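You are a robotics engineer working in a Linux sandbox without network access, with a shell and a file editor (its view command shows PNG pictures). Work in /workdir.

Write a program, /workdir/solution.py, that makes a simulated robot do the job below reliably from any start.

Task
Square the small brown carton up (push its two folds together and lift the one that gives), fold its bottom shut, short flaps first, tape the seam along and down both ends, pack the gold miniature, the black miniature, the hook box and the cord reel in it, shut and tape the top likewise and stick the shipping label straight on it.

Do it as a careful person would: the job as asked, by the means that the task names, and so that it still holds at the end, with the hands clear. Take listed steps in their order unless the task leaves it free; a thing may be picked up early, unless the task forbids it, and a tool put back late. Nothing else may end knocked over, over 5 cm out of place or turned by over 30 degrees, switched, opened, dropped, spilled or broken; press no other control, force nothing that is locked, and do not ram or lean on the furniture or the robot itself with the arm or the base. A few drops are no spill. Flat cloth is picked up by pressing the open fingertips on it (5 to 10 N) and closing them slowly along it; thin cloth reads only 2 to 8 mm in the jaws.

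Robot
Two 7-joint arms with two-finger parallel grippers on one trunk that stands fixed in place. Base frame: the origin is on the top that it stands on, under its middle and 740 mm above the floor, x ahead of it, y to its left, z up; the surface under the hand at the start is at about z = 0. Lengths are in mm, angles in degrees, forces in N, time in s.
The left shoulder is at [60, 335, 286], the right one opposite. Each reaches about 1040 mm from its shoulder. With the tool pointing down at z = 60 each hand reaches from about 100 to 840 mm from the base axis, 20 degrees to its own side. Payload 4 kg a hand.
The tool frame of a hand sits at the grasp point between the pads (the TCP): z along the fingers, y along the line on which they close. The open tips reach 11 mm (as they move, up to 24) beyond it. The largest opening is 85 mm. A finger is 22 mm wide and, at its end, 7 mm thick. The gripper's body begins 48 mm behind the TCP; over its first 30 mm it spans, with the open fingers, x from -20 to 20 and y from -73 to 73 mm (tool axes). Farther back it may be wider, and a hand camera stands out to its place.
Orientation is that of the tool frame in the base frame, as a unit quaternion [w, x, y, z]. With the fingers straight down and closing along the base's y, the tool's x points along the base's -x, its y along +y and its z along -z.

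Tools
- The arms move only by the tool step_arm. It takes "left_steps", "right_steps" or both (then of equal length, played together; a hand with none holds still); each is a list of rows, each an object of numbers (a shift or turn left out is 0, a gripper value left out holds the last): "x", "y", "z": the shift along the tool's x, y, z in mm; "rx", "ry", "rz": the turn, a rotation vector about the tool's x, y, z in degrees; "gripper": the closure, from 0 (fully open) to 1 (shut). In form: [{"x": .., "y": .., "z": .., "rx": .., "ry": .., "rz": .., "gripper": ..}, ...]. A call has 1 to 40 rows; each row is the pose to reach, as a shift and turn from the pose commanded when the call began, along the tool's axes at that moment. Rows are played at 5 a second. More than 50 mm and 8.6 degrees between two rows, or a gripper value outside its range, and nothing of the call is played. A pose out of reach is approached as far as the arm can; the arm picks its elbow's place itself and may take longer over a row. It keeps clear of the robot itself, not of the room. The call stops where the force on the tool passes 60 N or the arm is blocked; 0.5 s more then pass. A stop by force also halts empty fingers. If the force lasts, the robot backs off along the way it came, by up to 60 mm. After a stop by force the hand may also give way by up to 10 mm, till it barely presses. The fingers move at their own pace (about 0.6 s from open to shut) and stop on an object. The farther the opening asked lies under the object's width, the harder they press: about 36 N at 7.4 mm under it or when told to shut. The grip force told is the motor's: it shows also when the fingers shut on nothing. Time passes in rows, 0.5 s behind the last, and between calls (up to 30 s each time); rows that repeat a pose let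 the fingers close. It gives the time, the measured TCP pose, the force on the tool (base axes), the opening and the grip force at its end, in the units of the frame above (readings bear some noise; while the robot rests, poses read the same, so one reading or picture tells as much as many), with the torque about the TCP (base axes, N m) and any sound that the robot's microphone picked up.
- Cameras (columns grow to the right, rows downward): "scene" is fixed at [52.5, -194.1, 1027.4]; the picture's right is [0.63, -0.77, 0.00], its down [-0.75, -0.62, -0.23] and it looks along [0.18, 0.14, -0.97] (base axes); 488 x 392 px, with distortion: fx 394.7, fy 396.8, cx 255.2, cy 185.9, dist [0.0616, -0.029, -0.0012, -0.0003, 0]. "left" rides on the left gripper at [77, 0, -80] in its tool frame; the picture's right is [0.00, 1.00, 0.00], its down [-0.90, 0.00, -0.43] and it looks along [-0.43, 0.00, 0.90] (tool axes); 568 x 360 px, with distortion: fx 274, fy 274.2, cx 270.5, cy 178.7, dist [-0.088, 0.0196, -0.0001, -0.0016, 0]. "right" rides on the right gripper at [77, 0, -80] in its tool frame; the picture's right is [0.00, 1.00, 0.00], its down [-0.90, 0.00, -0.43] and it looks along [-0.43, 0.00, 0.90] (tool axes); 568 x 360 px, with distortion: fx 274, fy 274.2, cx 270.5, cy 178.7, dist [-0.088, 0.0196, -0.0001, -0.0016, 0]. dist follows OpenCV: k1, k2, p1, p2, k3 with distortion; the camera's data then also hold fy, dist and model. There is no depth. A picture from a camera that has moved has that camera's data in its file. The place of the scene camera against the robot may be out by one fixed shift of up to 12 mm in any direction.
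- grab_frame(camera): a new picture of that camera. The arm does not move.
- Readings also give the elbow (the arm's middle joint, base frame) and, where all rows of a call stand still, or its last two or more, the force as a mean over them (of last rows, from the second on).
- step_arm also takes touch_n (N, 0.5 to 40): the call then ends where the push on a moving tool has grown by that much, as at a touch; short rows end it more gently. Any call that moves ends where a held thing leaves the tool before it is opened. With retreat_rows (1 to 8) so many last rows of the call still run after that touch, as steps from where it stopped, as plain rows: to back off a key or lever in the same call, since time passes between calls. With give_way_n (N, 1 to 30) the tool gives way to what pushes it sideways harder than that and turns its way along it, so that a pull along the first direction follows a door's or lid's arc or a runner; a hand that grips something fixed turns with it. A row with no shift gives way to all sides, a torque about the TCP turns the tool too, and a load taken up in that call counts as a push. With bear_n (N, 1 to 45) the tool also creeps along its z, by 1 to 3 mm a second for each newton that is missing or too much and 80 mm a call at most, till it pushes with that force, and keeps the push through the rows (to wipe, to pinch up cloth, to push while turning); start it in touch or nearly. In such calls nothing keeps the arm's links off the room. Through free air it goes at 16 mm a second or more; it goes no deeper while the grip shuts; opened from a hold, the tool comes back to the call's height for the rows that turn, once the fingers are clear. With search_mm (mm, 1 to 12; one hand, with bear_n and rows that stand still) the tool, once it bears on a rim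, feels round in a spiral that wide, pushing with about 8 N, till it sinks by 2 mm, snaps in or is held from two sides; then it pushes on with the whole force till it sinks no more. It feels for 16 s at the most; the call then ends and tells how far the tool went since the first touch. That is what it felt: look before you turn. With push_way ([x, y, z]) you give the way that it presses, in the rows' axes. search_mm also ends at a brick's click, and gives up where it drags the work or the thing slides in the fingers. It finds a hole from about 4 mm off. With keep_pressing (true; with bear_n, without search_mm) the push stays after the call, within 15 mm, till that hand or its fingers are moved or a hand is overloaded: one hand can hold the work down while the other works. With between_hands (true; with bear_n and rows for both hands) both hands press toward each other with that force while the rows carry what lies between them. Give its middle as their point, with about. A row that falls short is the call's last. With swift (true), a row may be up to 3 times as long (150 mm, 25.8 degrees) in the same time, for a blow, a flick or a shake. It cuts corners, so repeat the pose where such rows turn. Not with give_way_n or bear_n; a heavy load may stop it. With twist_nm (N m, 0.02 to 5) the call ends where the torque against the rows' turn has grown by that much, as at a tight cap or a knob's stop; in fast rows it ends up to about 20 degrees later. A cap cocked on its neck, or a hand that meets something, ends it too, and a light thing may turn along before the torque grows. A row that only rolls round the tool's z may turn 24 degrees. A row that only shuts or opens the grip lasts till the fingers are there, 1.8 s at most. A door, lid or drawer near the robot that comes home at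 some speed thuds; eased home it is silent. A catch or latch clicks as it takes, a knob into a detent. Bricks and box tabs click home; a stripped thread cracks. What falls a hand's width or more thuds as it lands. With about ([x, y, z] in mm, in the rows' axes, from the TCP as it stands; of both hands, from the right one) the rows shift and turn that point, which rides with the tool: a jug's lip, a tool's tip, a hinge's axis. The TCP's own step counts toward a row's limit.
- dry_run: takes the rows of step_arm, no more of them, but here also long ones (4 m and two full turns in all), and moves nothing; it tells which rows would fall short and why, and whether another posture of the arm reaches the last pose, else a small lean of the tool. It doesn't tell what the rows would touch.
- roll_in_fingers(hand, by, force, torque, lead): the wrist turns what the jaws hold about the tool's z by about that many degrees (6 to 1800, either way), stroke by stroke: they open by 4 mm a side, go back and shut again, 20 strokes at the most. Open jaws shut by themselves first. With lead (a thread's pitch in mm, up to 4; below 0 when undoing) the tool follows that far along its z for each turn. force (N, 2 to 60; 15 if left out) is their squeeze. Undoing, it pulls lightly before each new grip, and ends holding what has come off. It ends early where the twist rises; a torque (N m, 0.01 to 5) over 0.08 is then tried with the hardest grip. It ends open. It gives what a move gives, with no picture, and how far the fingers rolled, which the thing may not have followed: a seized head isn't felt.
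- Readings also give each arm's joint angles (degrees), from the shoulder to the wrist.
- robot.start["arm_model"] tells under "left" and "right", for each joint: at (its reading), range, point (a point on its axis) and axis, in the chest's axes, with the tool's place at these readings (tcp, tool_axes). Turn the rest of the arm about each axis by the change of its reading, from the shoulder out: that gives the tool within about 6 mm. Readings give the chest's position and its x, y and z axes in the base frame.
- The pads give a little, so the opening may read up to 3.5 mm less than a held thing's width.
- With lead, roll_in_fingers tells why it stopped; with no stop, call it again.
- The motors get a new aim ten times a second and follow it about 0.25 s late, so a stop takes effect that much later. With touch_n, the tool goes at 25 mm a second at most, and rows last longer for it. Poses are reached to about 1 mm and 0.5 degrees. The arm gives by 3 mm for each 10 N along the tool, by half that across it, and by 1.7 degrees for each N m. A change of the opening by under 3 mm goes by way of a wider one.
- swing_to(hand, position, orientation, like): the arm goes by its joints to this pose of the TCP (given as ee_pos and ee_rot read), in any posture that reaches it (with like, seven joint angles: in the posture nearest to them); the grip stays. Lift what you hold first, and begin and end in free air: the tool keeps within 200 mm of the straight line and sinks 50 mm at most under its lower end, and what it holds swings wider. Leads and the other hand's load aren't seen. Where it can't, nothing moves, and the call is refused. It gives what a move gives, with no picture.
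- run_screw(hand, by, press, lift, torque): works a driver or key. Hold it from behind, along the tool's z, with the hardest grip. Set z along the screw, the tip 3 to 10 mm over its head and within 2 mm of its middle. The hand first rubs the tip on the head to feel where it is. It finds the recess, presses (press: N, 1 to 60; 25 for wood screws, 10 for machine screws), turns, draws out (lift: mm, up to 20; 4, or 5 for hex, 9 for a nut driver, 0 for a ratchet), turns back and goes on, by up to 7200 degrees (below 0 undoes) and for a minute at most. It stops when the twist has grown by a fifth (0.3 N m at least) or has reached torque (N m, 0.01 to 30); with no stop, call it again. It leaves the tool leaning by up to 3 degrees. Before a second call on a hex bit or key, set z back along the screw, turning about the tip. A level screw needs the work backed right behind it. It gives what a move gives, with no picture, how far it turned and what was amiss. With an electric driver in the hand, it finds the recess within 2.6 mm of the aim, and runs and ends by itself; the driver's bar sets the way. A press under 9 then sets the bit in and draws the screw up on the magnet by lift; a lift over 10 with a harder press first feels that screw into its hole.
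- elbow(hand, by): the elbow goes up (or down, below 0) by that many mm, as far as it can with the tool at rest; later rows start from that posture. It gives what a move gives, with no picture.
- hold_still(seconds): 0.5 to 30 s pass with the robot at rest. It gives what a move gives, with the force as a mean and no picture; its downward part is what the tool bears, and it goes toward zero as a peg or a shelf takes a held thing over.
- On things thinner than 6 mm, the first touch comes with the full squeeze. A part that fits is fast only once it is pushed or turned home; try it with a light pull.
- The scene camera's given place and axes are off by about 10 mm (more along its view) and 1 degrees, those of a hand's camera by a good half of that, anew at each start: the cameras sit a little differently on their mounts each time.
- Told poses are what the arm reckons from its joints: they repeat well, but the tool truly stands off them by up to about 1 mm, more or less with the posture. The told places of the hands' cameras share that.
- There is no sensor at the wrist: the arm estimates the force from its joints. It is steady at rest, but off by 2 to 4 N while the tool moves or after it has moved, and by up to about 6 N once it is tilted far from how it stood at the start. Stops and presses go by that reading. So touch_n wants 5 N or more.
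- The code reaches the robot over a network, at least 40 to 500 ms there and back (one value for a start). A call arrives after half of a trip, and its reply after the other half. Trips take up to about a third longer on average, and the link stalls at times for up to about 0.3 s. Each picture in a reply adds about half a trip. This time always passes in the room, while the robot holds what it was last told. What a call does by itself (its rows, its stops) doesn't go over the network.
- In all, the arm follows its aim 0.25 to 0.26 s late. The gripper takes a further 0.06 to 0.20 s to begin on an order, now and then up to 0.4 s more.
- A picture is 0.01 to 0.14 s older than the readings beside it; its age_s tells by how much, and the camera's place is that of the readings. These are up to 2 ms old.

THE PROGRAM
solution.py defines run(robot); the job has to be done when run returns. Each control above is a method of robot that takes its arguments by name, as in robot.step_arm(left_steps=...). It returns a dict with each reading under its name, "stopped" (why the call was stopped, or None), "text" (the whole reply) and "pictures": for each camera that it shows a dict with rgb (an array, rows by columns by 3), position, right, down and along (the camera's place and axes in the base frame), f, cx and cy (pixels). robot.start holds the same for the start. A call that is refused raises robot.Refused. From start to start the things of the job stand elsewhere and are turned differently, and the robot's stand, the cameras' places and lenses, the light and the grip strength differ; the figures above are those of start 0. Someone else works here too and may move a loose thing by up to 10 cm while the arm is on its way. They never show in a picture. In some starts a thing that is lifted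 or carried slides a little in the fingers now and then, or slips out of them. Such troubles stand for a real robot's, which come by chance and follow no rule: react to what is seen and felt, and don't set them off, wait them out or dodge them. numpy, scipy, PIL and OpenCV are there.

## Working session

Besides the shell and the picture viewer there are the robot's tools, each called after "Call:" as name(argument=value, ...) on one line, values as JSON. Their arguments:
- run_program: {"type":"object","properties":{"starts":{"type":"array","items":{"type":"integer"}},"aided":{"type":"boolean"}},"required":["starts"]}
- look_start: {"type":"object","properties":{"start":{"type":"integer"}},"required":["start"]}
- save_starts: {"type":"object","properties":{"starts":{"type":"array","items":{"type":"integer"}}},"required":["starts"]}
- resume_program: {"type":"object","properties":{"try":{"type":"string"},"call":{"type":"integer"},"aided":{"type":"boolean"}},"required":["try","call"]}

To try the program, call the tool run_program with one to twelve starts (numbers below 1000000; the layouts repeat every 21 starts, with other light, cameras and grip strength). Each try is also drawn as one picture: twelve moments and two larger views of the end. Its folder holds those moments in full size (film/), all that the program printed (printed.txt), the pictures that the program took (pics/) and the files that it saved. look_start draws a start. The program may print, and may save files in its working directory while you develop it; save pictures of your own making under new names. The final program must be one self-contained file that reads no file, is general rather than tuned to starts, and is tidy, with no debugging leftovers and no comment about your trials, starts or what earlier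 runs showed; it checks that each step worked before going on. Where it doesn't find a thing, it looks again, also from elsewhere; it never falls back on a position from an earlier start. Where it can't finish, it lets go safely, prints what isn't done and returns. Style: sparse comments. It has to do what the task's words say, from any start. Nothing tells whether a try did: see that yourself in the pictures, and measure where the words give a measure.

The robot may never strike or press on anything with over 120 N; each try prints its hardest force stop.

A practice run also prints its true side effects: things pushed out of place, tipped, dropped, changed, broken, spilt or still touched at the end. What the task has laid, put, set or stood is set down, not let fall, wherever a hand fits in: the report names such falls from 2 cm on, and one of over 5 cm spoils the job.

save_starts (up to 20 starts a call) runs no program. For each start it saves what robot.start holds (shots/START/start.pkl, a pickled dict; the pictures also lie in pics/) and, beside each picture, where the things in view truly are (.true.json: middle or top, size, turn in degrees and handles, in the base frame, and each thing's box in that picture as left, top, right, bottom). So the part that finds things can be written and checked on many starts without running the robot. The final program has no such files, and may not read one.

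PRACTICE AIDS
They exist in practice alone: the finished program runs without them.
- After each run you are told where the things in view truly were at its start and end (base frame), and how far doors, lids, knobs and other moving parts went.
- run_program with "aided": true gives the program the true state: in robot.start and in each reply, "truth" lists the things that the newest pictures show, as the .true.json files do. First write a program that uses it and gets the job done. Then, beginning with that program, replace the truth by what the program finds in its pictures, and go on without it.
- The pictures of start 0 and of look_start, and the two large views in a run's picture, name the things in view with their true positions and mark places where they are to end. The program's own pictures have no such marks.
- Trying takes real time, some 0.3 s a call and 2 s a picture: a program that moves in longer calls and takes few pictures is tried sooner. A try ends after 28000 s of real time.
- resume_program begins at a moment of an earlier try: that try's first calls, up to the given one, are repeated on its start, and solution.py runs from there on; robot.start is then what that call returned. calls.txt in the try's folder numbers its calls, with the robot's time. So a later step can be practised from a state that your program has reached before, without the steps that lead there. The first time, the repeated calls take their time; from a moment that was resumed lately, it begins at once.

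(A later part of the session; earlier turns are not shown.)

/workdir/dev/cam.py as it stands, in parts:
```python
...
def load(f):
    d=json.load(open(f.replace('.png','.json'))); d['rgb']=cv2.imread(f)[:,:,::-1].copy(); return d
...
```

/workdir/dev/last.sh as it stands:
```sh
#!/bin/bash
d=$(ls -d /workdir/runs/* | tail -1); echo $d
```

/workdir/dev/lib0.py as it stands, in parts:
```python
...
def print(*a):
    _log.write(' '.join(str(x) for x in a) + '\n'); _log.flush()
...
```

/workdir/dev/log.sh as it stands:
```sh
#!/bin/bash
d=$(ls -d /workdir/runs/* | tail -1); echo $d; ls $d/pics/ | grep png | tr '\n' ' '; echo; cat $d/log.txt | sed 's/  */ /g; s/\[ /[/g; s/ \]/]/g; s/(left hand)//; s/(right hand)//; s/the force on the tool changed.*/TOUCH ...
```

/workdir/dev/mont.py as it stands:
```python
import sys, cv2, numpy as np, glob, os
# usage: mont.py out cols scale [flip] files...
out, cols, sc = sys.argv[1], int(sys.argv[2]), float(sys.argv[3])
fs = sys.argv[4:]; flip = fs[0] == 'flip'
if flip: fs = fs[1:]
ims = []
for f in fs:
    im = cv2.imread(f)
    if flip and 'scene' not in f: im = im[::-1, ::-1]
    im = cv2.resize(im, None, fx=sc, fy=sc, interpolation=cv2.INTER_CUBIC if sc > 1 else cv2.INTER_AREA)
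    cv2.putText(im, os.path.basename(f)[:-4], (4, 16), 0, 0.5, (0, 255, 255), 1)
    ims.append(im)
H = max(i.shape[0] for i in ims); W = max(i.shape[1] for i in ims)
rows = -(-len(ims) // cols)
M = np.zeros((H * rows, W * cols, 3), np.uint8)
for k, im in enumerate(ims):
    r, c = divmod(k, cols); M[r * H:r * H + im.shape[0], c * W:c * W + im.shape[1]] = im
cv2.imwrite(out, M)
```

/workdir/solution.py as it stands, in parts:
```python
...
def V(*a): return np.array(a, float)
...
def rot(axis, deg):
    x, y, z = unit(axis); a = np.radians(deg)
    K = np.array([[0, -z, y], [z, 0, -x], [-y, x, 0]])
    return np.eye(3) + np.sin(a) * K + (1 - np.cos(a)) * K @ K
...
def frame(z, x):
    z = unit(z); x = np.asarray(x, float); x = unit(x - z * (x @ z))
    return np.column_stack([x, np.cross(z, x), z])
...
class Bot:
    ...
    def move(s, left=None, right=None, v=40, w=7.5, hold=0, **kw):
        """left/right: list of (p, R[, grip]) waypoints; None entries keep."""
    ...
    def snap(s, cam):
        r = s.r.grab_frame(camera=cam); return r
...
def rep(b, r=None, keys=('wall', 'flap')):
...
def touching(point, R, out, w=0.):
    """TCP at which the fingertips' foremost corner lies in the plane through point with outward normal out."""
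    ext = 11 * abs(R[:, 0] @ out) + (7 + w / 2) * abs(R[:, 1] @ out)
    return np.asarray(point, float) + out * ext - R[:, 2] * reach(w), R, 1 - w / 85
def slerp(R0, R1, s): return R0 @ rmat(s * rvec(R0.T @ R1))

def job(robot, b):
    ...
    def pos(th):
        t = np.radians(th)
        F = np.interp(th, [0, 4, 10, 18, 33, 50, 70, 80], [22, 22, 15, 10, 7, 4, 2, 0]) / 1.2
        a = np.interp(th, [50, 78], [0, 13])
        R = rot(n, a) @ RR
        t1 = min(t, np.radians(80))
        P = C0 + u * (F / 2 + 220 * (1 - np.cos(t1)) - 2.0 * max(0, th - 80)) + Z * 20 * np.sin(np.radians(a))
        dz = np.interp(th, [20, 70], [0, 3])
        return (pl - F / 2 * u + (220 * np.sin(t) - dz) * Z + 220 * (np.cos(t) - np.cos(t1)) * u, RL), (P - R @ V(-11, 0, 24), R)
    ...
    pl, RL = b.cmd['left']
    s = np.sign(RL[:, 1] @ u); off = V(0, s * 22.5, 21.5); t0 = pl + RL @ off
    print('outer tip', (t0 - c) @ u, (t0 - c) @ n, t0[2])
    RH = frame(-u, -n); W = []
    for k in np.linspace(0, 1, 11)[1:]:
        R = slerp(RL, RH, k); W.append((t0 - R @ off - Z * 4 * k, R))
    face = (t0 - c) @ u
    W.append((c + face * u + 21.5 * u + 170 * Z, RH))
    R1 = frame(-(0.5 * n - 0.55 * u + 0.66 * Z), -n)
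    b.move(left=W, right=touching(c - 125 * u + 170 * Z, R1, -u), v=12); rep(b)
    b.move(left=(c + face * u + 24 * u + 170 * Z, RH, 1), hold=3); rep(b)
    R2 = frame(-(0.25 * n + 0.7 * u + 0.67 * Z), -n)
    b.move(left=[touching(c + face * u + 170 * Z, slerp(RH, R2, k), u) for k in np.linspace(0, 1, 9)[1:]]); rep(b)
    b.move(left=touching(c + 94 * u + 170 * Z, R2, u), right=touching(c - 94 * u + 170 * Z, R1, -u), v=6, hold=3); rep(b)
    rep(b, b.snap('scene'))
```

```bash
cd /workdir; bash dev/log.sh 330; d=$(bash dev/last.sh); python3 dev/mont.py a.png 2 1.5 $(ls $d/pics/*.png)
```

```text
/workdir/runs/017_start8
025_scene.png 027_scene.png 
 40.3 move l p [298. -4.3 29.1] d [5. 9.4 -0.4] F [7.1 16.5 4.6] w 49.2 q [23 42 -29 118 14 19 149] 
 40.3 move r p [150.9 -379.4 25.7] d [-1.5 -5. 0.3] F [-9.1 -18.3 1.3] w 0.0 q [-25 43 3 139 -2 33 -88] 
 48.8 move l p [299.2 -3.1 246.2] d [2. 2.4 3.] F [-0.1 2.6 9.7] w 45.9 q [6 20 -48 103 0 56 155] 
 48.8 move r p [228.3 -225.8 26.3] d [-0.5 -1.5 -0.6] F [-3.9 -8. -0.5] w 0.0 q [-19 46 -18 134 -21 31 -89] 
 50.8 move l p [281. -38.1 249.7] d [1.1 1.4 3.2] F [0.5 1.7 6.3] w 45.9 q [13 22 -47 101 2 55 149] 
 50.8 move r p [220. -242.6 27.1] d [0.2 -0.4 0.2] F [-1.3 -2.6 0.8] w 0.0 q [-21 46 -17 136 -20 31 -87] 
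 T bT=5 bW=90 body [269.0, -14.0, 114.0] yaw 70.0 tilt 90 lW=90 rW=90
{'name': 'small brown carton back wall', 'centre': [184.0, -188.0, 114.0], 'moves': 'turns', 'axis': [-0.9, 0.44, 0.0], 'pivot': [185.0, -187.0, 4.0], 'now': 89.9, 'shut_open': [90.0, 0.0]} {'name': 'small brown carton', 'centre': [269.0, -14.0, 114.0], 'size': [220.0, 101.0, 4.0], 'yaw': 70.0, 'tilt': 90, 'foot_top_z': [4.0, 22
outer tip 95.09800062245745 17.425220036773602 219.59819983150936
 53.9 move l p [282.2 -35.4 249.2] d [1.1 -36.9 79.2] F [-1.5 0.8 5.] w 46.2 q [5 22 -51 104 -4 51 156] 
 53.9 move r p [182. -239.2 153.8] d [9.9 -0.2 -32.1] F [-0.9 -0.8 1.3] w 0.0 q [-32 24 -1 143 -32 57 -120] 
SHORT w 12: the arm would meet the robot's body; short by 10.0 mm and 5.0 degrees)
left joints allow a turn about the tool's z of: [90.0, -360.0]
right joints allow a turn about the tool's z of: [60.0, 0.0]
chest position: [-0.1, -0.0, 285.9]
chest axes: [[1.0, 0.0, 0.0], [0.0, 1.0, 0.0], [0.0, 0.0, 1.0]]
ABORT
```

View /workdir/a.png

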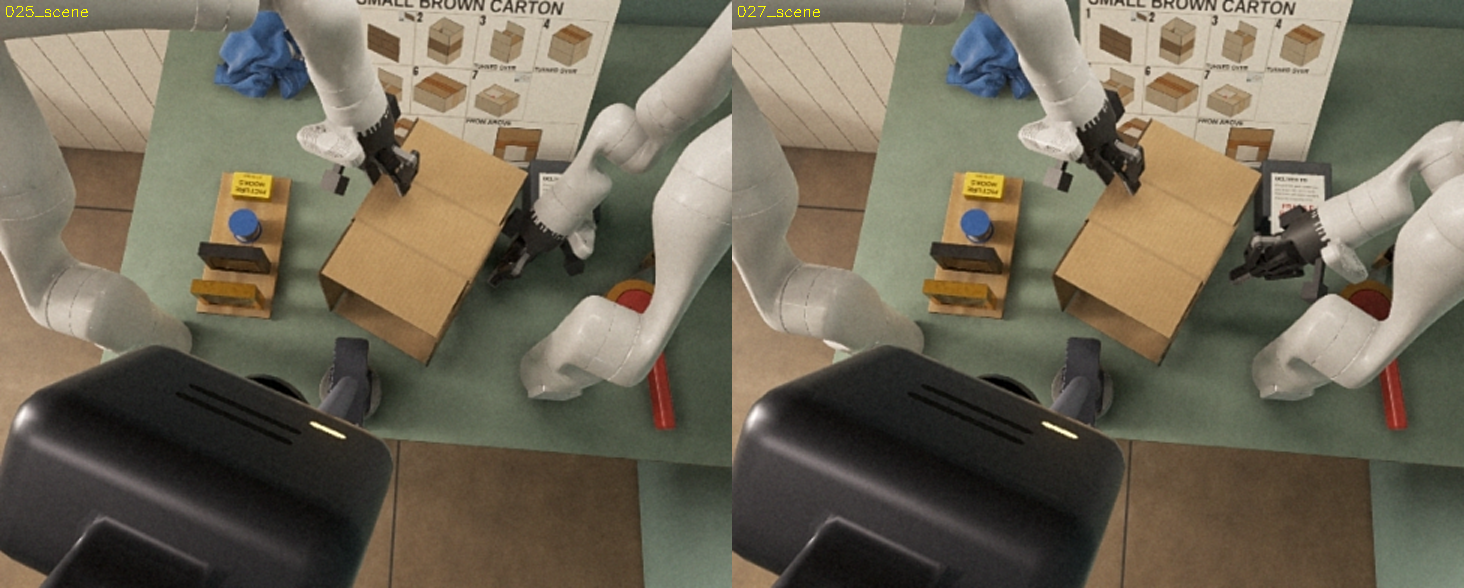

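```bash
cd /workdir; python3 - <<'EOF'
s=open('solution.py').read()
s=s.replace("[50, 78], [0, 13]","[45, 75], [0, 17]").replace("- 2.0 * max(0, th - 80)","- 3.0 * max(0, th - 80)")
s=s.replace("R1 = frame(-(0.5 * n - 0.55 * u + 0.66 * Z), -n)","R1 = frame(-(0.56 * n - 0.42 * u + 0.71 * Z), -u + 0.3 * n)")
s=s.replace("c - 125 * u + 170 * Z","c - 110 * u + 170 * Z")
s+='''    c1 = V(240, -145, 0); W = []
    R1b = frame(-V(0.45, -0.6, 0.66), V(1, -0.5, 0)); R2b = frame(-V(0.25, 0.7, 0.67), -X)
    for k in np.linspace(0, 1, 13)[1:]:
        uu = rot(Z, -27 * (1 - k)) @ Y; cc = c + (c1 - c) * k * V(1, k, 1) + (170 + 8 * min(1, 4 * k, 4 - 4 * k)) * Z
        W.append((touching(cc + 94 * uu, slerp(R2, R2b, k), uu), touching(cc - 94 * uu, slerp(R1, R1b, k), -uu)))
    b.move(left=[w[0] for w in W], right=[w[1] for w in W], hold=2); rep(b, b.snap('scene'))
'''
open('solution.py','w').write(s)
EOF
```

```text
(no output)
```

Call:
resume_program(try="012_start8", call=12, aided=true)

```text
start 8: the program ran to its end; ended at 69 s after 11 calls; force stops 0; side effects: none; picture: runs/018_start8/film.png
truly, at the start (base frame, mm): gold miniature middle [143.0, 219.0, 51.0], turned 89.0 degrees; small brown carton inside top [70.0, -71.0, 99.0], turned -90.0 degrees; black miniature middle [208.0, 217.0, 51.0], turned 89.0 degrees; hook box middle [356.0, 213.0, 24.0], turned 89.0 degrees; cord reel middle [277.0, 215.0, 30.0], turned 89.0 degrees; shipping label middle [339.0, -346.0, 75.0], turned -90.0 degrees; carton leaflet middle [540.0, -166.0, 133.0], turned -90.0 degrees; label feeder middle [365.0, -346.0, 38.0], turned -90.0 degrees; small brown carton front top flap middle [214.0, -71.0, 2.0], turned to 0.0 degrees (shut 90.0, open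 0.0); small brown carton left top flap middle [210.0, -56.0, 9.0], turned to 0.0 degrees (shut 90.0, open 0.0); small brown carton back top flap middle [214.0, -261.0, 12.0], turned to 0.0 degrees (shut 90.0, open 0.0); order board middle [253.0, 216.0, 6.0], turned 89.0 degrees; blue team shirt middle [654.0, 221.0, 31.0], its own corners (two of the hem, then the upper outer ends) [[686.0, 232.0, 9.0], [660.0, 239.0, 1.0], [596.0, 307.0, 1.0], [681.0, 121.0, 2.0]], the middle of its top edge [610.0, 204.0, 2.0], 21% lying open; small brown carton left wall middle [115.0, -56.0, 9.0], turned to 2.0 degrees (shut 90.0, open 0.0); small brown carton back wall middle [115.0, -261.0, 12.0], turned to 178.0 degrees (shut 90.0, open 0.0)
truly, at the end (base frame, mm): small brown carton middle [236.0, -49.0, 2.0], turned -118.0 degrees; gold miniature middle [143.0, 219.0, 51.0], turned 89.0 degrees; small brown carton inside top [196.0, -28.0, 99.0], turned -118.0 degrees; black miniature middle [208.0, 217.0, 51.0], turned 89.0 degrees; hook box middle [356.0, 213.0, 24.0], turned 89.0 degrees; cord reel middle [277.0, 215.0, 30.0], turned 89.0 degrees; shipping label middle [339.0, -346.0, 75.0], turned -90.0 degrees; small brown carton back top flap middle [236.0, -262.0, 33.0], turned to 0.7 degrees (shut 90.0, open 0.0); small brown carton left wall middle [243.0, -35.0, 19.0], turned to 8.3 degrees (shut 90.0, open 0.0); small brown carton right top flap middle [225.0, -274.0, 15.0], turned to -0.1 degrees (shut 90.0, open 0.0); small brown carton back wall middle [148.0, -216.0, 33.0], turned to 171.7 degrees (shut 90.0, open 0.0); small brown carton left bottom flap middle [159.0, 9.0, 19.0], turned to 0.1 degrees (shut 90.0, open 0.0); small brown carton left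 top flap middle [327.0, -79.0, 19.0], turned to 0.1 degrees (shut 90.0, open 0.0); label feeder middle [365.0, -346.0, 38.0], turned -90.0 degrees; small brown carton front bottom flap middle [148.0, -3.0, 2.0], turned to 0.0 degrees (shut 90.0, open 0.0); small brown carton front top flap middle [323.0, -95.0, 2.0], turned to 0.0 degrees (shut 90.0, open 0.0)
truly, parts that move: small brown carton front top flap turns from 90 (shut) to 0 (open) degrees: 0 at the start, 0 to 0 on the way, 0 at the end; small brown carton left top flap turns from 90 (shut) to 0 (open) degrees: 0 at the start, 0 to 0.1 on the way, 0.1 at the end; small brown carton back top flap turns from 90 (shut) to 0 (open) degrees: 0 at the start, 0 to 3 on the way, 0.7 at the end; small brown carton left wall turns from 90 (shut) to 0 (open) degrees: 2 at the start, 2 to 90.4 on the way, 8.3 at the end; small brown carton back wall turns from 90 (shut) to 0 (open) degrees: 178 at the start, 89.6 to 178 on the way, 171.7 at the end; small brown carton right wall turns from 90 (shut) to 0 (open) degrees: 2 at the start, 2 to 90.4 on the way, 8.3 at the end; small brown carton left bottom flap turns from 90 (shut) to 0 (open) degrees: 0 at the start, 0 to 0.1 on the way, 0.1 at the end; small brown carton front bottom flap turns from 90 (shut) to 0 (open) degrees: 0.1 at the start, 0 to 0.1 on the way, 0 at the end
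```

```bash
cd /workdir; bash dev/log.sh 200 | tail -n +7; d=$(bash dev/last.sh); python3 dev/mont.py a.png 3 1 $(ls $d/pics/*.png)
```

```text
 50.8 move l p [280.8 -38.4 249.] d [0.9 1.1 2.5] F [1.7 0.4 5.3] w 45.9 q [13 22 -48 101 2 55 149] 
 50.8 move r p [214.7 -251.9 27.2] d [0. 0.2 0.] F [-1.3 -1. 1.1] w 0.0 q [-27 47 -18 137 -19 30 -81] 
 T bW=90 body [269.0, -15.0, 114.0] yaw 61.0 tilt 90 lW=90 rW=90
{'name': 'small brown carton back wall', 'centre': [183.0, -188.0, 114.0], 'moves': 'turns', 'axis': [-0.89, 0.45, 0.0], 'pivot': [184.0, -186.0, 4.0], 'now': 89.6, 'shut_open': [90.0, 0.0]} {'name': 
outer tip 94.66098459800862 18.770217060701512 219.59819983150936
 57.3 move l p [280.2 3.7 169.2] d [0.3 1.6 -0.8] F [-6.3 -1.8 5.5] w 45.1 q [-39 111 -83 117 25 38 176] 
 57.3 move r p [179.4 -224.2 186.3] d [-0.1 0.4 -0.8] F [-2.3 -0.5 0.] w 0.0 q [-46 17 -28 141 -27 60 -72] 
 T bW=136 body [223.0, -71.0, 79.0] yaw -117.0 tilt 44 lW=44 rW=44
 58.7 move l p [281.1 5.4 170.1] d [0.1 1. 0.1] F [-5.3 -2.9 6.5] w 0.0 q [-39 112 -84 117 27 39 174] 
 T bW=166 body [236.0, -50.0, 13.0] yaw -118.0 tilt 6 lW=14 rW=14
 60.9 move l p [286.2 2.3 186.4] d [0. 1. 0.3] F [-2. -0.5 2.4] w 0.0 q [-19 72 -89 106 30 58 143] 
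 T bW=169 body [236.0, -50.0, 8.0] yaw -118.0 tilt 3 lW=11 rW=11
 62.6 move l p [286.8 2.6 185.4] d [0.9 1.9 -0.7] F [-1.7 -0.8 3.1] w 0.0 q [-19 72 -89 106 30 57 144] 
 62.6 move r p [186.6 -209.3 186.8] d [-0.1 1. -0.3] F [-1.9 -2.2 0.1] w 0.0 q [-43 17 -30 140 -29 59 -74] 
 T bW=170 body [236.0, -49.0, 5.0] yaw -118.0 tilt 2 lW=10 rW=10
 T bW=170 body [236.0, -49.0, 5.0] yaw -118.0 tilt 2 in [195.0, -31.0, 101.0] -118.0 lW=10 rW=10
 68.5 move l p [246.1 -26. 186.3] d [0.1 1.4 0.2] F [-2.2 -0.9 2.7] w 0.0 q [-22 54 -80 130 31 16 118] 
 68.5 move r p [251.5 -258.7 186.] d [0.7 0.9 0.1] F [-2.2 -0.1 1.3] w 0.0 q [-54 37 -50 121 -9 67 -8] 
 T bW=172 body [236.0, -49.0, 2.0] yaw -118.0 tilt 0 in [196.0, -28.0, 99.0] -118.0 lW=8 rW=8
```

View /workdir/a.png

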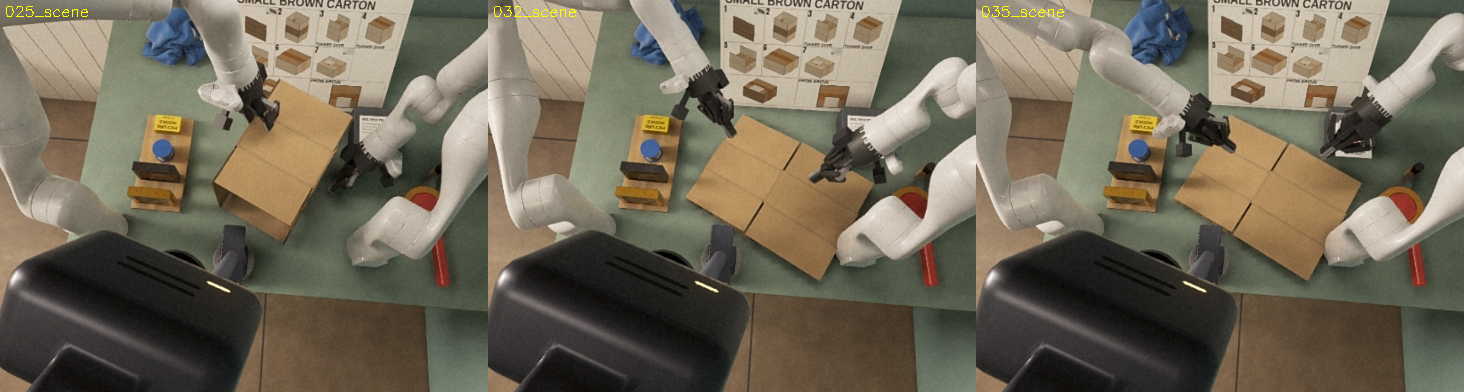

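```bash
cd /workdir; ls; ls runs; cat dev/lib0.py
```

```text
a.png
b.png
c.png
dev
m0.png
m1.png
pics
runs
shots
solution.py
start0
002_start8
003_start8
004_start8
005_start8
006_start8
007_start8
008_start8
009_start8
010_start8
011_start8
012_start8
013_start8
014_start8
015_start8
016_start8
017_start8
018_start8
import numpy as np, cv2, json, time
from scipy.spatial.transform import Rotation as Rot
np.set_printoptions(precision=1, suppress=True, linewidth=170)
X, Y, Z = np.eye(3)
HANDS = ('left', 'right')
def V(*a): return np.array(a, float)
def unit(v):
    v = np.asarray(v, float); return v / np.linalg.norm(v)
def qmat(q): return Rot.from_quat([q[1], q[2], q[3], q[0]]).as_matrix()
def mquat(R):
    x, y, z, w = Rot.from_matrix(R).as_quat(); return [float(w), float(x), float(y), float(z)]
def rot(axis, deg):
    x, y, z = unit(axis); a = np.radians(deg)
    K = np.array([[0, -z, y], [z, 0, -x], [-y, x, 0]])
    return np.eye(3) + np.sin(a) * K + (1 - np.cos(a)) * K @ K
def rvec(R): return np.degrees(Rot.from_matrix(R).as_rotvec())
def rmat(v): return Rot.from_rotvec(np.radians(v)).as_matrix()
def frame(z, x):
    z = unit(z); x = np.asarray(x, float); x = unit(x - z * (x @ z))
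    return np.column_stack([x, np.cross(z, x), z])
DOWN = np.diag([-1., 1, -1])
def camlook(target, dist, R):
    along = R @ np.array([-0.43, 0, 0.903])
    return np.asarray(target, float) - along * dist - R @ np.array([77, 0, -80.])

JP = np.array([[60, 330, 157.6], [60, 335.4, 285.9], [60, 341.8, 496.3], [60, 335.4, 706.6], [60, 329, 915], [60, 328.8, 1021], [60, 328.7, 1188.4], [60, 328.7, 1330.5]])
JA = np.array([-Z, Y, Z, Y, Z, Y, Z])
LO = V(-175, -126, -175, 2, -175, -117, -175); HI = V(175, 126, 175, 145, 175, 117, 175)
def fk(h, q):
    m = V(1, 1 if h == 'left' else -1, 1)
    P = JP * m; A = JA * m * m[1]
    R = np.eye(3); p = P[0]; pts = []; axes = []
    for j in range(7):
        pts.append(p); axes.append(R @ A[j]); R = R @ rot(A[j], q[j]); p = p + R @ (P[j + 1] - P[j])
    return p, R @ np.diag([-1., -1, 1]), np.array(pts), np.array(axes)
def ik(h, p, R, q, iters=50):
    q = np.array(q, float)
    for it in range(iters):
        p1, R1, pts, ax = fk(h, q)
        e = np.r_[(p - p1) / 300, np.radians(rvec(R @ R1.T))]
        if np.abs(e).max() < 2e-4: break
        J = np.vstack([np.cross(ax, p1 - pts).T / 300, ax.T]); J[:, 2] = 0
        dq = J.T @ np.linalg.solve(J @ J.T + 3e-4 * np.eye(6), e)
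        q += np.degrees(dq * min(1, 0.5 / (np.abs(dq).max() + 1e-9)))
        q[[0, 4, 6]] = (q[[0, 4, 6]] + 180) % 360 - 180
    return q, np.abs(e).max(), pts
def posture(h, p, R, q3=0, flip=False):
    w = p - R[:, 2] * 309.5 - JP[1] * V(1, 1 if h == 'left' else -1, 1)
    az = np.degrees(np.arctan2(w[1], w[0])) * (-1 if h == 'left' else 1)
    best = None
    for q5, q7 in ((0, 90), (0, -90), (70, 0), (-70, 0)):
        q, e, pts = ik(h, p, R, [az, 20, q3, 110, q5, 50, q7])
        if (abs(q[4]) > 90) != flip:
            q[4] -= 180 * np.sign(q[4]); q[5] *= -1; q[6] -= 180 * np.sign(q[6])
        sc = e * 1000 - min(np.minimum(q - LO, HI - q).min(), 25)
        if best is None or sc < best[0]: best = sc, q, e, pts
        if e < 1e-3: break
    return best[1:]

class SystemExit_(Exception): pass
class Bot:
    def __init__(s, robot):
        s.r = robot; s.last = robot.start; s.cmd = {}; s.grip = {}
        for h in HANDS: s.sync(h)
    def pose(s, h): return np.array(s.last[h + '_ee_pos'], float), qmat(s.last[h + '_ee_rot'])
    def q(s, h): return s.last[h + '_joint angles']
    def force(s, h): return np.array(s.last[h + '_force'])
    def sync(s, h): s.cmd[h] = s.pose(h)
    def show(s, h, tag=''):
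        l = s.last
        print(f"{l['time']:6.1f} {tag} {h[0]} p", s.pose(h)[0], 'd', s.pose(h)[0] - s.cmd[h][0], 'F', s.force(h),  'w', l[h + '_grip_width'], 'q', np.round(s.q(h)).astype(int), (l['stopped'] or '')[8:70], l.get('sound', ''))
    def swing(s, h, p, R, like=None, q3=0, flip=False):
        if like is None: like, e, pts = posture(h, np.array(p, float), R, q3, flip)
        try:
            s.last = s.r.swing_to(hand=h, position=[float(v) for v in p], orientation=mquat(R), like=[float(v) for v in like])
        except s.r.Refused as e:
            print('refused', e); raise SystemExit_()
        s.sync(h); s.show(h, 'swing'); return True
    def move(s, left=None, right=None, v=40, w=7.5, hold=0, **kw):
        """left/right: list of (p, R[, grip]) waypoints; None entries keep."""
        ways = {h: ([x] if isinstance(x, tuple) else x) for h, x in (('left', left), ('right', right)) if x is not None}
        cur = {h: s.cmd[h] for h in ways}; seq = {h: [] for h in ways}
        for k in range(max(len(x) for x in ways.values())):
            n = 1; tg = {}
            for h in ways:
                t = ways[h][min(k, len(ways[h]) - 1)]
                p = cur[h][0] if t[0] is None else np.array(t[0], float); R = cur[h][1] if t[1] is None else t[1]
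                r = rvec(cur[h][1].T @ R); tg[h] = p, R, r, (t[2] if len(t) > 2 else None)
                n = max(n, int(np.ceil(np.linalg.norm(p - cur[h][0]) / v - 1e-6)), int(np.ceil(np.linalg.norm(r) / w - 1e-6)))
            for h in ways:
                p, R, r, g = tg[h]
                for i in range(1, n + 1):
                    seq[h].append((cur[h][0] + (p - cur[h][0]) * i / n, cur[h][1] @ rmat(r * i / n), g))
                cur[h] = p, R
        for h in ways: seq[h] += [seq[h][-1]] * hold
        N = len(seq[next(iter(ways))])
        for a in range(0, N, 40):
            args = {}
            for h in ways:
                p0, R0 = s.cmd[h]; rows = []
                for p, R, g in seq[h][a:a + 40]:
                    d = R0.T @ (p - p0); r = rvec(R0.T @ R)
                    row = dict(zip(('x', 'y', 'z', 'rx', 'ry', 'rz'), map(float, np.r_[d, r])))
                    if g is not None: row['gripper'] = float(g)
                    rows.append(row)
                args[h + '_steps'] = rows
            s.last = s.r.step_arm(**args, **kw)
            for h in ways:
                if s.last['stopped'] or 'bear_n' in kw or 'give_way_n' in kw: s.sync(h)
                else: s.cmd[h] = seq[h][a:a + 40][-1][:2]
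                s.show(h, 'move')
            if s.last['stopped']: return False
            if any(np.linalg.norm(s.pose(h)[0] - s.cmd[h][0]) > 22 for h in ways): print('SHORT', s.last['text'][-300:]); raise SystemExit_()
        return True
    def snap(s, cam):
        r = s.r.grab_frame(camera=cam); return r
    def truth(s, r=None, key='carton'):
        r = r or s.last
        out = []
        for t in r.get('truth', []):
            if key in t['name'] and 'leaflet' not in t['name']:
                nm = t['name'].replace('small brown carton', '').strip() or 'body'
                if 'now' in t: out.append(f"{nm}={t['now']:.0f}")
                else: out.append(f"{nm}:{t.get('centre', t.get('top'))} yaw {t.get('yaw')} tilt {t.get('tilt')}")
        print('    T', '; '.join(sorted(out)))

_log = open('log.txt', 'w')
def print(*a):
    _log.write(' '.join(str(x) for x in a) + '\n'); _log.flush()
def tip(p, R, d=24.): return np.array(p, float) - R[:, 2] * d

def flat(r):
    t = [t for t in r['truth'] if t['name'].endswith('inside')][0]
    u = -rot(Z, t['yaw']) @ X; n = np.cross(u, Z)
    c = np.array(t['top']) + 45 * n - 95 * u; c[2] = 0
    return c, u, n

def rep(b, r=None, keys=('wall', 'flap')):
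    r = r or b.last; out = []
    for t in r.get('truth', []):
        nm = t['name']
        if not nm.startswith('small brown'): continue
        nm = nm[19:]
        if nm == '': out.append(f"body {t['centre']} yaw {t['yaw']} tilt {t.get('tilt')}")
        elif nm == 'inside': out.append(f"in {t['top']} {t['yaw']}")
        elif 'wall' in nm: out.append(f"{nm[0]}W={t['now']:.0f}")
        elif 'flap' in nm and abs(t['now']) > 1.5: out.append(f"{nm[0]}{nm.split()[1][0].upper()}={t['now']:.0f}")
    print('   T', ' '.join(sorted(out)))
def parts(r): return {t['name'][19:]: t for t in r['truth'] if t['name'].startswith('small brown')}

def lookat(cam, target, up):
    """tool pose whose camera sits at cam and looks at target; 'up' is the side the tool's x points to."""
    a = unit(np.asarray(target, float) - cam); R = frame(a, up) @ rot(Y, 25.46)
    return np.asarray(cam, float) - R @ V(77, 0, -80), R
def gunpose(roller, t, beta):
    s, c = np.sin(np.radians(beta)), np.cos(np.radians(beta))
    ex = -(c * t + s * Z); ez = np.cross(Z, t); G = np.column_stack([ex, np.cross(ez, ex), ez])
    return np.asarray(roller, float) - G @ V(141.5, -50.5, 0), G
GR = frame(V(1, 0, -1), X); GP = V(-52, -17, 0)
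def ghand(c, G): return c + G @ GP, G @ GR

def run(robot):
    b = Bot(robot)
    try: job(robot, b)
    except SystemExit_: print('ABORT'); b.snap('scene')
def reach(w): return float(np.interp(w, [0, 20, 45, 65, 85], [24, 23.7, 21.5, 17.5, 11]))
def touching(point, R, out, w=0.):
    """TCP at which the fingertips' foremost corner lies in the plane through point with outward normal out."""
    ext = 11 * abs(R[:, 0] @ out) + (7 + w / 2) * abs(R[:, 1] @ out)
    return np.asarray(point, float) + out * ext - R[:, 2] * reach(w), R, 1 - w / 85
def slerp(R0, R1, s): return R0 @ rmat(s * rvec(R0.T @ R1))
```

```bash
cd /workdir; sed -n '/^def job/,$p' runs/018_start8/solution.py; echo ------; sed -n '/^def job/,$p' runs/012_start8/solution.py; echo -----; sed -n '/^def job/,$p' runs/010_start8/solution.py; cat dev/log.sh dev/last.sh dev/k0.py
```

```text
def job(robot, b):
    u = rot(Z, -27) @ Y; n = np.cross(u, Z)
    pl, RL = b.cmd['left']; pr, RR = b.cmd['right']
    C0 = pr + 24 * RR[:, 2] + 11 * u
    def pos(th):
        t = np.radians(th)
        F = np.interp(th, [0, 4, 10, 18, 33, 50, 70, 80], [22, 22, 15, 10, 7, 4, 2, 0]) / 1.2
        a = np.interp(th, [45, 75], [0, 17])
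        R = rot(n, a) @ RR
        t1 = min(t, np.radians(80))
        P = C0 + u * (F / 2 + 220 * (1 - np.cos(t1)) - 3.0 * max(0, th - 80)) + Z * 20 * np.sin(np.radians(a))
        dz = np.interp(th, [20, 70], [0, 3])
        return (pl - F / 2 * u + (220 * np.sin(t) - dz) * Z + 220 * (np.cos(t) - np.cos(t1)) * u, RL), (P - R @ V(-11, 0, 24), R)
    b.move(left=pos(0)[0], right=pos(0)[1], hold=2, v=3)
    w = [pos(t) for t in np.arange(2, 91, 2)]
    b.move(left=[x[0] for x in w], right=[x[1] for x in w], hold=2)
    r = b.snap('scene'); rep(b, r); P = parts(r); print(P.get('back wall'), P.get(''))
    c = np.array(P['back wall']['pivot']) + 95 * u; c[2] = 0
    pl, RL = b.cmd['left']
    s = np.sign(RL[:, 1] @ u); off = V(0, s * 22.5, 21.5); t0 = pl + RL @ off
    print('outer tip', (t0 - c) @ u, (t0 - c) @ n, t0[2])
    RH = frame(-u, -n); W = []
    for k in np.linspace(0, 1, 11)[1:]:
        R = slerp(RL, RH, k); W.append((t0 - R @ off - Z * 4 * k, R))
    face = (t0 - c) @ u
    W.append((c + face * u + 21.5 * u + 170 * Z, RH))
    R1 = frame(-(0.56 * n - 0.42 * u + 0.71 * Z), -u + 0.3 * n)
    b.move(left=W, right=touching(c - 110 * u + 170 * Z, R1, -u), v=12); rep(b)
    b.move(left=(c + face * u + 24 * u + 170 * Z, RH, 1), hold=3); rep(b)
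    R2 = frame(-(0.25 * n + 0.7 * u + 0.67 * Z), -n)
    b.move(left=[touching(c + face * u + 170 * Z, slerp(RH, R2, k), u) for k in np.linspace(0, 1, 9)[1:]]); rep(b)
    b.move(left=touching(c + 94 * u + 170 * Z, R2, u), right=touching(c - 94 * u + 170 * Z, R1, -u), v=6, hold=3); rep(b)
    rep(b, b.snap('scene'))
    c1 = V(240, -145, 0); W = []
    R1b = frame(-V(0.45, -0.6, 0.66), V(1, -0.5, 0)); R2b = frame(-V(0.25, 0.7, 0.67), -X)
    for k in np.linspace(0, 1, 13)[1:]:
        uu = rot(Z, -27 * (1 - k)) @ Y; cc = c + (c1 - c) * k * V(1, k, 1) + (170 + 8 * min(1, 4 * k, 4 - 4 * k)) * Z
        W.append((touching(cc + 94 * uu, slerp(R2, R2b, k), uu), touching(cc - 94 * uu, slerp(R1, R1b, k), -uu)))
    b.move(left=[w[0] for w in W], right=[w[1] for w in W], hold=2); rep(b, b.snap('scene'))
------
-----
#!/bin/bash
d=$(ls -d /workdir/runs/* | tail -1); echo $d; ls $d/pics/ | grep png | tr '\n' ' '; echo; cat $d/log.txt | sed 's/  */ /g; s/\[ /[/g; s/ \]/]/g; s/(left hand)//; s/(right hand)//; s/the force on the tool changed.*/TOUCH/' | cut -c1-${1:-220}
#!/bin/bash
d=$(ls -d /workdir/runs/* | tail -1); echo $d
import os; os.chdir('/tmp')
exec(open('/workdir/dev/lib0.py').read().replace("def print(*a):","def print_(*a):"))
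```

```bash
cd /workdir; ls runs/012_start8 runs/010_start8; tail -n 45 runs/012_start8/solution.py; echo ------; tail -n 45 runs/010_start8/solution.py; cat runs/018_start8/calls.txt | head -40
```

```text
runs/010_start8:
calls.txt
film
film.png
log.txt
pics
printed.txt
solution.py

runs/012_start8:
calls.txt
film
film.png
log.txt
pics
printed.txt
solution.py

def flat(r):
    t = [t for t in r['truth'] if t['name'].endswith('inside')][0]
    u = -rot(Z, t['yaw']) @ X; n = np.cross(u, Z)
    c = np.array(t['top']) + 45 * n - 95 * u; c[2] = 0
    return c, u, n

def run(robot):
    b = Bot(robot)
    r = b.snap('scene'); b.truth(r); c, u, n = flat(r)
    A = c + 205 * u + 20 * n
    RL = frame(-0.3 * u - Z, -n)
    off = RL @ V(0, np.sign(RL[:, 1] @ u) * 22.5, 21)
    b.move(left=[(A + 15 * u + 80 * Z - off, RL, 0.47), (A + 15 * u + 12 * Z - off, RL)])
    b.move(left=(A + 15 * u - 10 * Z - off, RL), touch_n=6, v=2)
    p = A - off; p[2] = b.pose('left')[0][2] + 1
    b.move(left=(p + 15 * u, RL))
    b.move(left=(p - 15 * u, RL), touch_n=8, v=2)
    pl, RL = b.cmd['left']; pr, RR = b.cmd['right']
    C0 = pr + 24 * RR[:, 2] + 11 * u
    def pos(th):
        t = np.radians(th)
        F = np.interp(th, [0, 4, 10, 18, 33, 50, 70, 85], [22, 22, 15, 10, 7, 4, 2, 0]) / 1.2
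        R = rot(n, np.interp(th, [40, 80], [0, 28])) @ RR
        t1 = min(t, np.radians(85))
        back = np.interp(th, [85, 100, 125], [0, 50, 130])
        P = C0 + u * (F / 2 + 220 * (1 - np.cos(t1)) - back)
        dz = np.interp(th, [20, 70], [0, 3])
        return (pl - F / 2 * u + (220 * np.sin(t) - dz) * Z + 220 * (np.cos(t) - np.cos(t1)) * u, RL), (P - R @ V(-11, 0, 24), R)
    def rep():
        for t in b.last['truth']:
            if t['name'].endswith('wall'):
                P = np.array(t['pivot']); print('      ', t['name'][19:], t['now'], 'u %.0f z %.0f' % ((P - A) @ u, P[2]))
    b.move(left=pos(0)[0], right=pos(0)[1], hold=2, v=3)
    for a, e in ((0, 46), (46, 70), (70, 86), (86, 100), (100, 110), (110, 120)):
        w = [pos(t) for t in np.arange(a + 2, e + 1, 2)]
        b.move(left=[x[0] for x in w], right=[x[1] for x in w], hold=2)
        if a == 46: b.snap('scene'); b.snap('right')
        print('plan', e); rep()
    b.snap('scene')
    for th in range(112, 70, -8):
        b.move(left=[(pos(t)[0][0] + Z * min(7, (120 - t)), RL) for t in (th + 6, th + 4, th + 2, th)], hold=1); print('plan', th); rep()
    b.move(left=(b.cmd['left'][0] + 50 * Z, RL), v=5); rep()
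    b.last = robot.hold_still(seconds=20); rep()
    b.truth(b.snap('scene'))
------
        return (tip(c + u * (205 + 11 + gl) + 40 * n + 5 * Z, RL), RL, 1), (tip(c - u * (205 + 11 + gr) + 45 * n + 6 * Z, RR), RR, 1)
    up = lambda t, d: (t[0] + d * Z,) + t[1:]
    L, R = hands(c, u, n, 12, 10)
    b.swing('left', *up(L, 130)[:2]); b.swing('right', *up(R, 130)[:2])
    b.move(left=(None, None, 1), right=(None, None, 1), hold=2)
    b.move(left=L, right=R, v=25)
    L, R = hands(c, u, n, -3.5, -3.5)
    b.move(left=L, right=R, v=5, hold=2)
    u1 = rot(Z, -27) @ Y; n1 = np.cross(u1, Z); c1 = V(102, -345, 0) + 205 * u1
    W = []
    for s in np.linspace(0, 1, 16)[1:]:
        uu = rot(Z, -27 * s) @ Y
        W.append(hands(c + (c1 - c) * s, uu, np.cross(uu, Z), -3.5, -3.5))
    b.move(left=[w[0] for w in W], right=[w[1] for w in W], hold=2)
    L, R = hands(c1, u1, n1, 15, 0)
    b.move(left=[L, up(L, 80)], right=R)
    r = b.snap('scene'); b.truth(r); c, u, n = flat(r)
    A = c + 205 * u + 20 * n
    RL = frame(-0.3 * u - Z, -n)
    off = RL @ V(0, np.sign(RL[:, 1] @ u) * 42.5, 11)
    b.move(left=[(A + 15 * u + 80 * Z - off, RL, 0), (A + 15 * u + 12 * Z - off, RL)])
    b.move(left=(A + 15 * u - 10 * Z - off, RL), touch_n=6, v=2)
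    p = A - off; p[2] = b.pose('left')[0][2] + 1
    b.move(left=(p + 15 * u, RL))
    b.move(left=(p - 15 * u, RL), touch_n=8, v=2)
    pl, RL = b.cmd['left']; pr, RR = b.cmd['right']
    C0 = pr + 24 * RR[:, 2] + 11 * u
    def pos(th):
        t = np.radians(th)
        F = np.interp(th, [0, 4, 10, 18, 33, 50, 70], [22, 22, 15, 10, 7, 3, 0]) / 1.2
        s = np.interp(th, [50, 80], [0, 80])
        R = rot(n, np.interp(th, [45, 85], [0, 35])) @ RR
        P = C0 + u * (F / 2 + 220 * (1 - np.cos(t))) + s * (np.cos(t) * u + np.sin(t) * Z)
        return (pl - F / 2 * u + 220 * np.sin(t) * Z, RL), (P - R @ V(-11, 0, 24), R)
    b.move(left=pos(0)[0], right=pos(0)[1], hold=2, v=3)
    for a, e in ((0, 46), (46, 60), (60, 76), (76, 90)):
        w = [pos(t) for t in np.arange(a + 2, e + 1, 2)]
        b.move(left=[x[0] for x in w], right=[x[1] for x in w], hold=2)
        b.truth()
    b.snap('scene'); b.snap('right'); b.snap('left')
    pl, RL = b.cmd['left']; pr, RR = b.cmd['right']
    for k in (10, 20, 40):
        b.move(left=(pl + k * u, RL), right=(pr - k * u, RR), hold=3, v=5); b.truth()
    b.last = robot.hold_still(seconds=10); b.truth()
    b.truth(b.snap('scene'))
1 6.1 s swing_to
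2 18.1 s swing_to
3 20.0 s step_arm
4 21.8 s step_arm
5 23.5 s step_arm
6 27.5 s step_arm
7 28.7 s step_arm
8 28.8 s grab_frame
9 32.4 s step_arm
10 34.5 s step_arm
11 35.3 s step_arm
12 38.5 s step_arm
13 40.3 s step_arm
14 48.8 s step_arm
15 50.8 s step_arm
16 50.9 s grab_frame
17 57.3 s step_arm
18 58.7 s step_arm
19 60.9 s step_arm
20 62.6 s step_arm
21 62.7 s grab_frame
22 68.5 s step_arm
23 68.5 s grab_frame
```

View /workdir/start0/pics/000_scene.png

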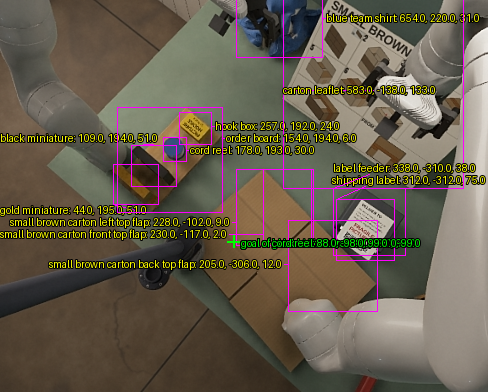

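```bash
cd /workdir; python3 -c "
import json
d=json.load(open('shots/8/pics/000_scene.true.json'))
for t in (d if isinstance(d,list) else d['things']): print(json.dumps(t)[:400])
" | head -50; ls shots/8/pics
```

```text
{"name": "gold miniature", "centre": [143.0, 219.0, 51.0], "size": [105.0, 24.0, 80.0], "yaw": 89.0, "tilt": 0, "foot_top_z": [11.0, 91.0], "box": [126, 186, 177, 207]}
{"name": "small brown carton inside", "top": [70.0, -71.0, 99.0], "size": [208.0, 178.0], "yaw": -90.0}
{"name": "black miniature", "centre": [208.0, 217.0, 51.0], "size": [105.0, 24.0, 80.0], "yaw": 89.0, "tilt": 0, "foot_top_z": [11.0, 91.0], "box": [131, 161, 181, 183]}
{"name": "hook box", "centre": [356.0, 213.0, 24.0], "size": [70.0, 45.0, 26.0], "yaw": 89.0, "tilt": 0, "foot_top_z": [11.0, 37.0], "box": [153, 115, 183, 135]}
{"name": "cord reel", "centre": [277.0, 215.0, 30.0], "size": [52.0, 52.0, 37.0], "yaw": 89.0, "tilt": 0, "foot_top_z": [11.0, 48.0], "box": [152, 139, 175, 162]}
{"name": "shipping label", "centre": [339.0, -346.0, 75.0], "size": [91.0, 114.0, 0.0], "yaw": -90.0, "tilt": 0, "foot_top_z": [75.0, 76.0], "box": [359, 115, 396, 158]}
{"name": "carton leaflet", "centre": [540.0, -166.0, 133.0], "size": [420.0, 193.0, 265.0], "yaw": -90.0, "tilt": 0, "foot_top_z": [0.0, 265.0], "box": [232, -11, 414, 112]}
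{"name": "label feeder", "centre": [365.0, -346.0, 38.0], "size": [120.0, 118.0, 75.0], "yaw": -90.0, "tilt": 0, "foot_top_z": [0.0, 75.0], "box": [348, 106, 400, 155]}
{"name": "small brown carton front top flap", "centre": [214.0, -71.0, 2.0], "handles": [[254.0, -71.0, 2.0]], "moves": "turns", "axis": [0.0, -1.0, 0.0], "pivot": [166.0, -71.0, 2.0], "now": 0.0, "shut_open": [90.0, 0.0], "box": [230, 164, 299, 203]}
{"name": "small brown carton left top flap", "centre": [210.0, -56.0, 9.0], "handles": [[250.0, -56.0, 9.0]], "moves": "turns", "axis": [0.0, 1.0, -0.03], "pivot": [162.0, -56.0, 9.0], "now": 0.0, "shut_open": [90.0, 0.0], "box": [226, 165, 297, 204]}
{"name": "small brown carton back top flap", "centre": [214.0, -261.0, 12.0], "handles": [[254.0, -261.0, 12.0]], "moves": "turns", "axis": [0.0, 1.0, 0.0], "pivot": [166.0, -261.0, 12.0], "now": 0.0, "shut_open": [90.0, 0.0], "box": [298, 167, 380, 208]}
{"name": "order board", "centre": [253.0, 216.0, 6.0], "size": [130.0, 270.0, 11.0], "yaw": 89.0, "tilt": 0, "foot_top_z": [0.0, 11.0], "box": [130, 115, 195, 213]}
{"name": "blue team shirt", "centre": [654.0, 221.0, 31.0], "corners": [[561.0, 172.0, 1.0], [752.0, 144.0, 18.0], [742.0, 242.0, 74.0], [583.0, 325.0, 2.0]], "top_z": 101.0, "own_corners": [[686.0, 232.0, 9.0], [660.0, 239.0, 1.0], [596.0, 307.0, 1.0], [681.0, 121.0, 2.0]], "lies_open": 0.21, "neck": [610.0, 204.0, 2.0], "box": [142, -8, 217, 67]}
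{"name": "small brown carton left wall", "centre": [115.0, -56.0, 9.0], "moves": "turns", "axis": [-1.0, 0.0, 0.0], "pivot": [115.0, -151.0, 11.0], "now": 2.0, "shut_open": [90.0, 0.0], "box": [222, 199, 296, 239]}
{"name": "small brown carton back wall", "centre": [115.0, -261.0, 12.0], "moves": "turns", "axis": [-1.0, 0.0, 0.0], "pivot": [115.0, -371.0, 10.0], "now": 178.0, "shut_open": [90.0, 0.0], "box": [295, 202, 377, 244]}
000_left.json
000_left.png
000_left.true.json
000_right.json
000_right.png
000_right.true.json
000_scene.json
000_scene.png
000_scene.true.json
```

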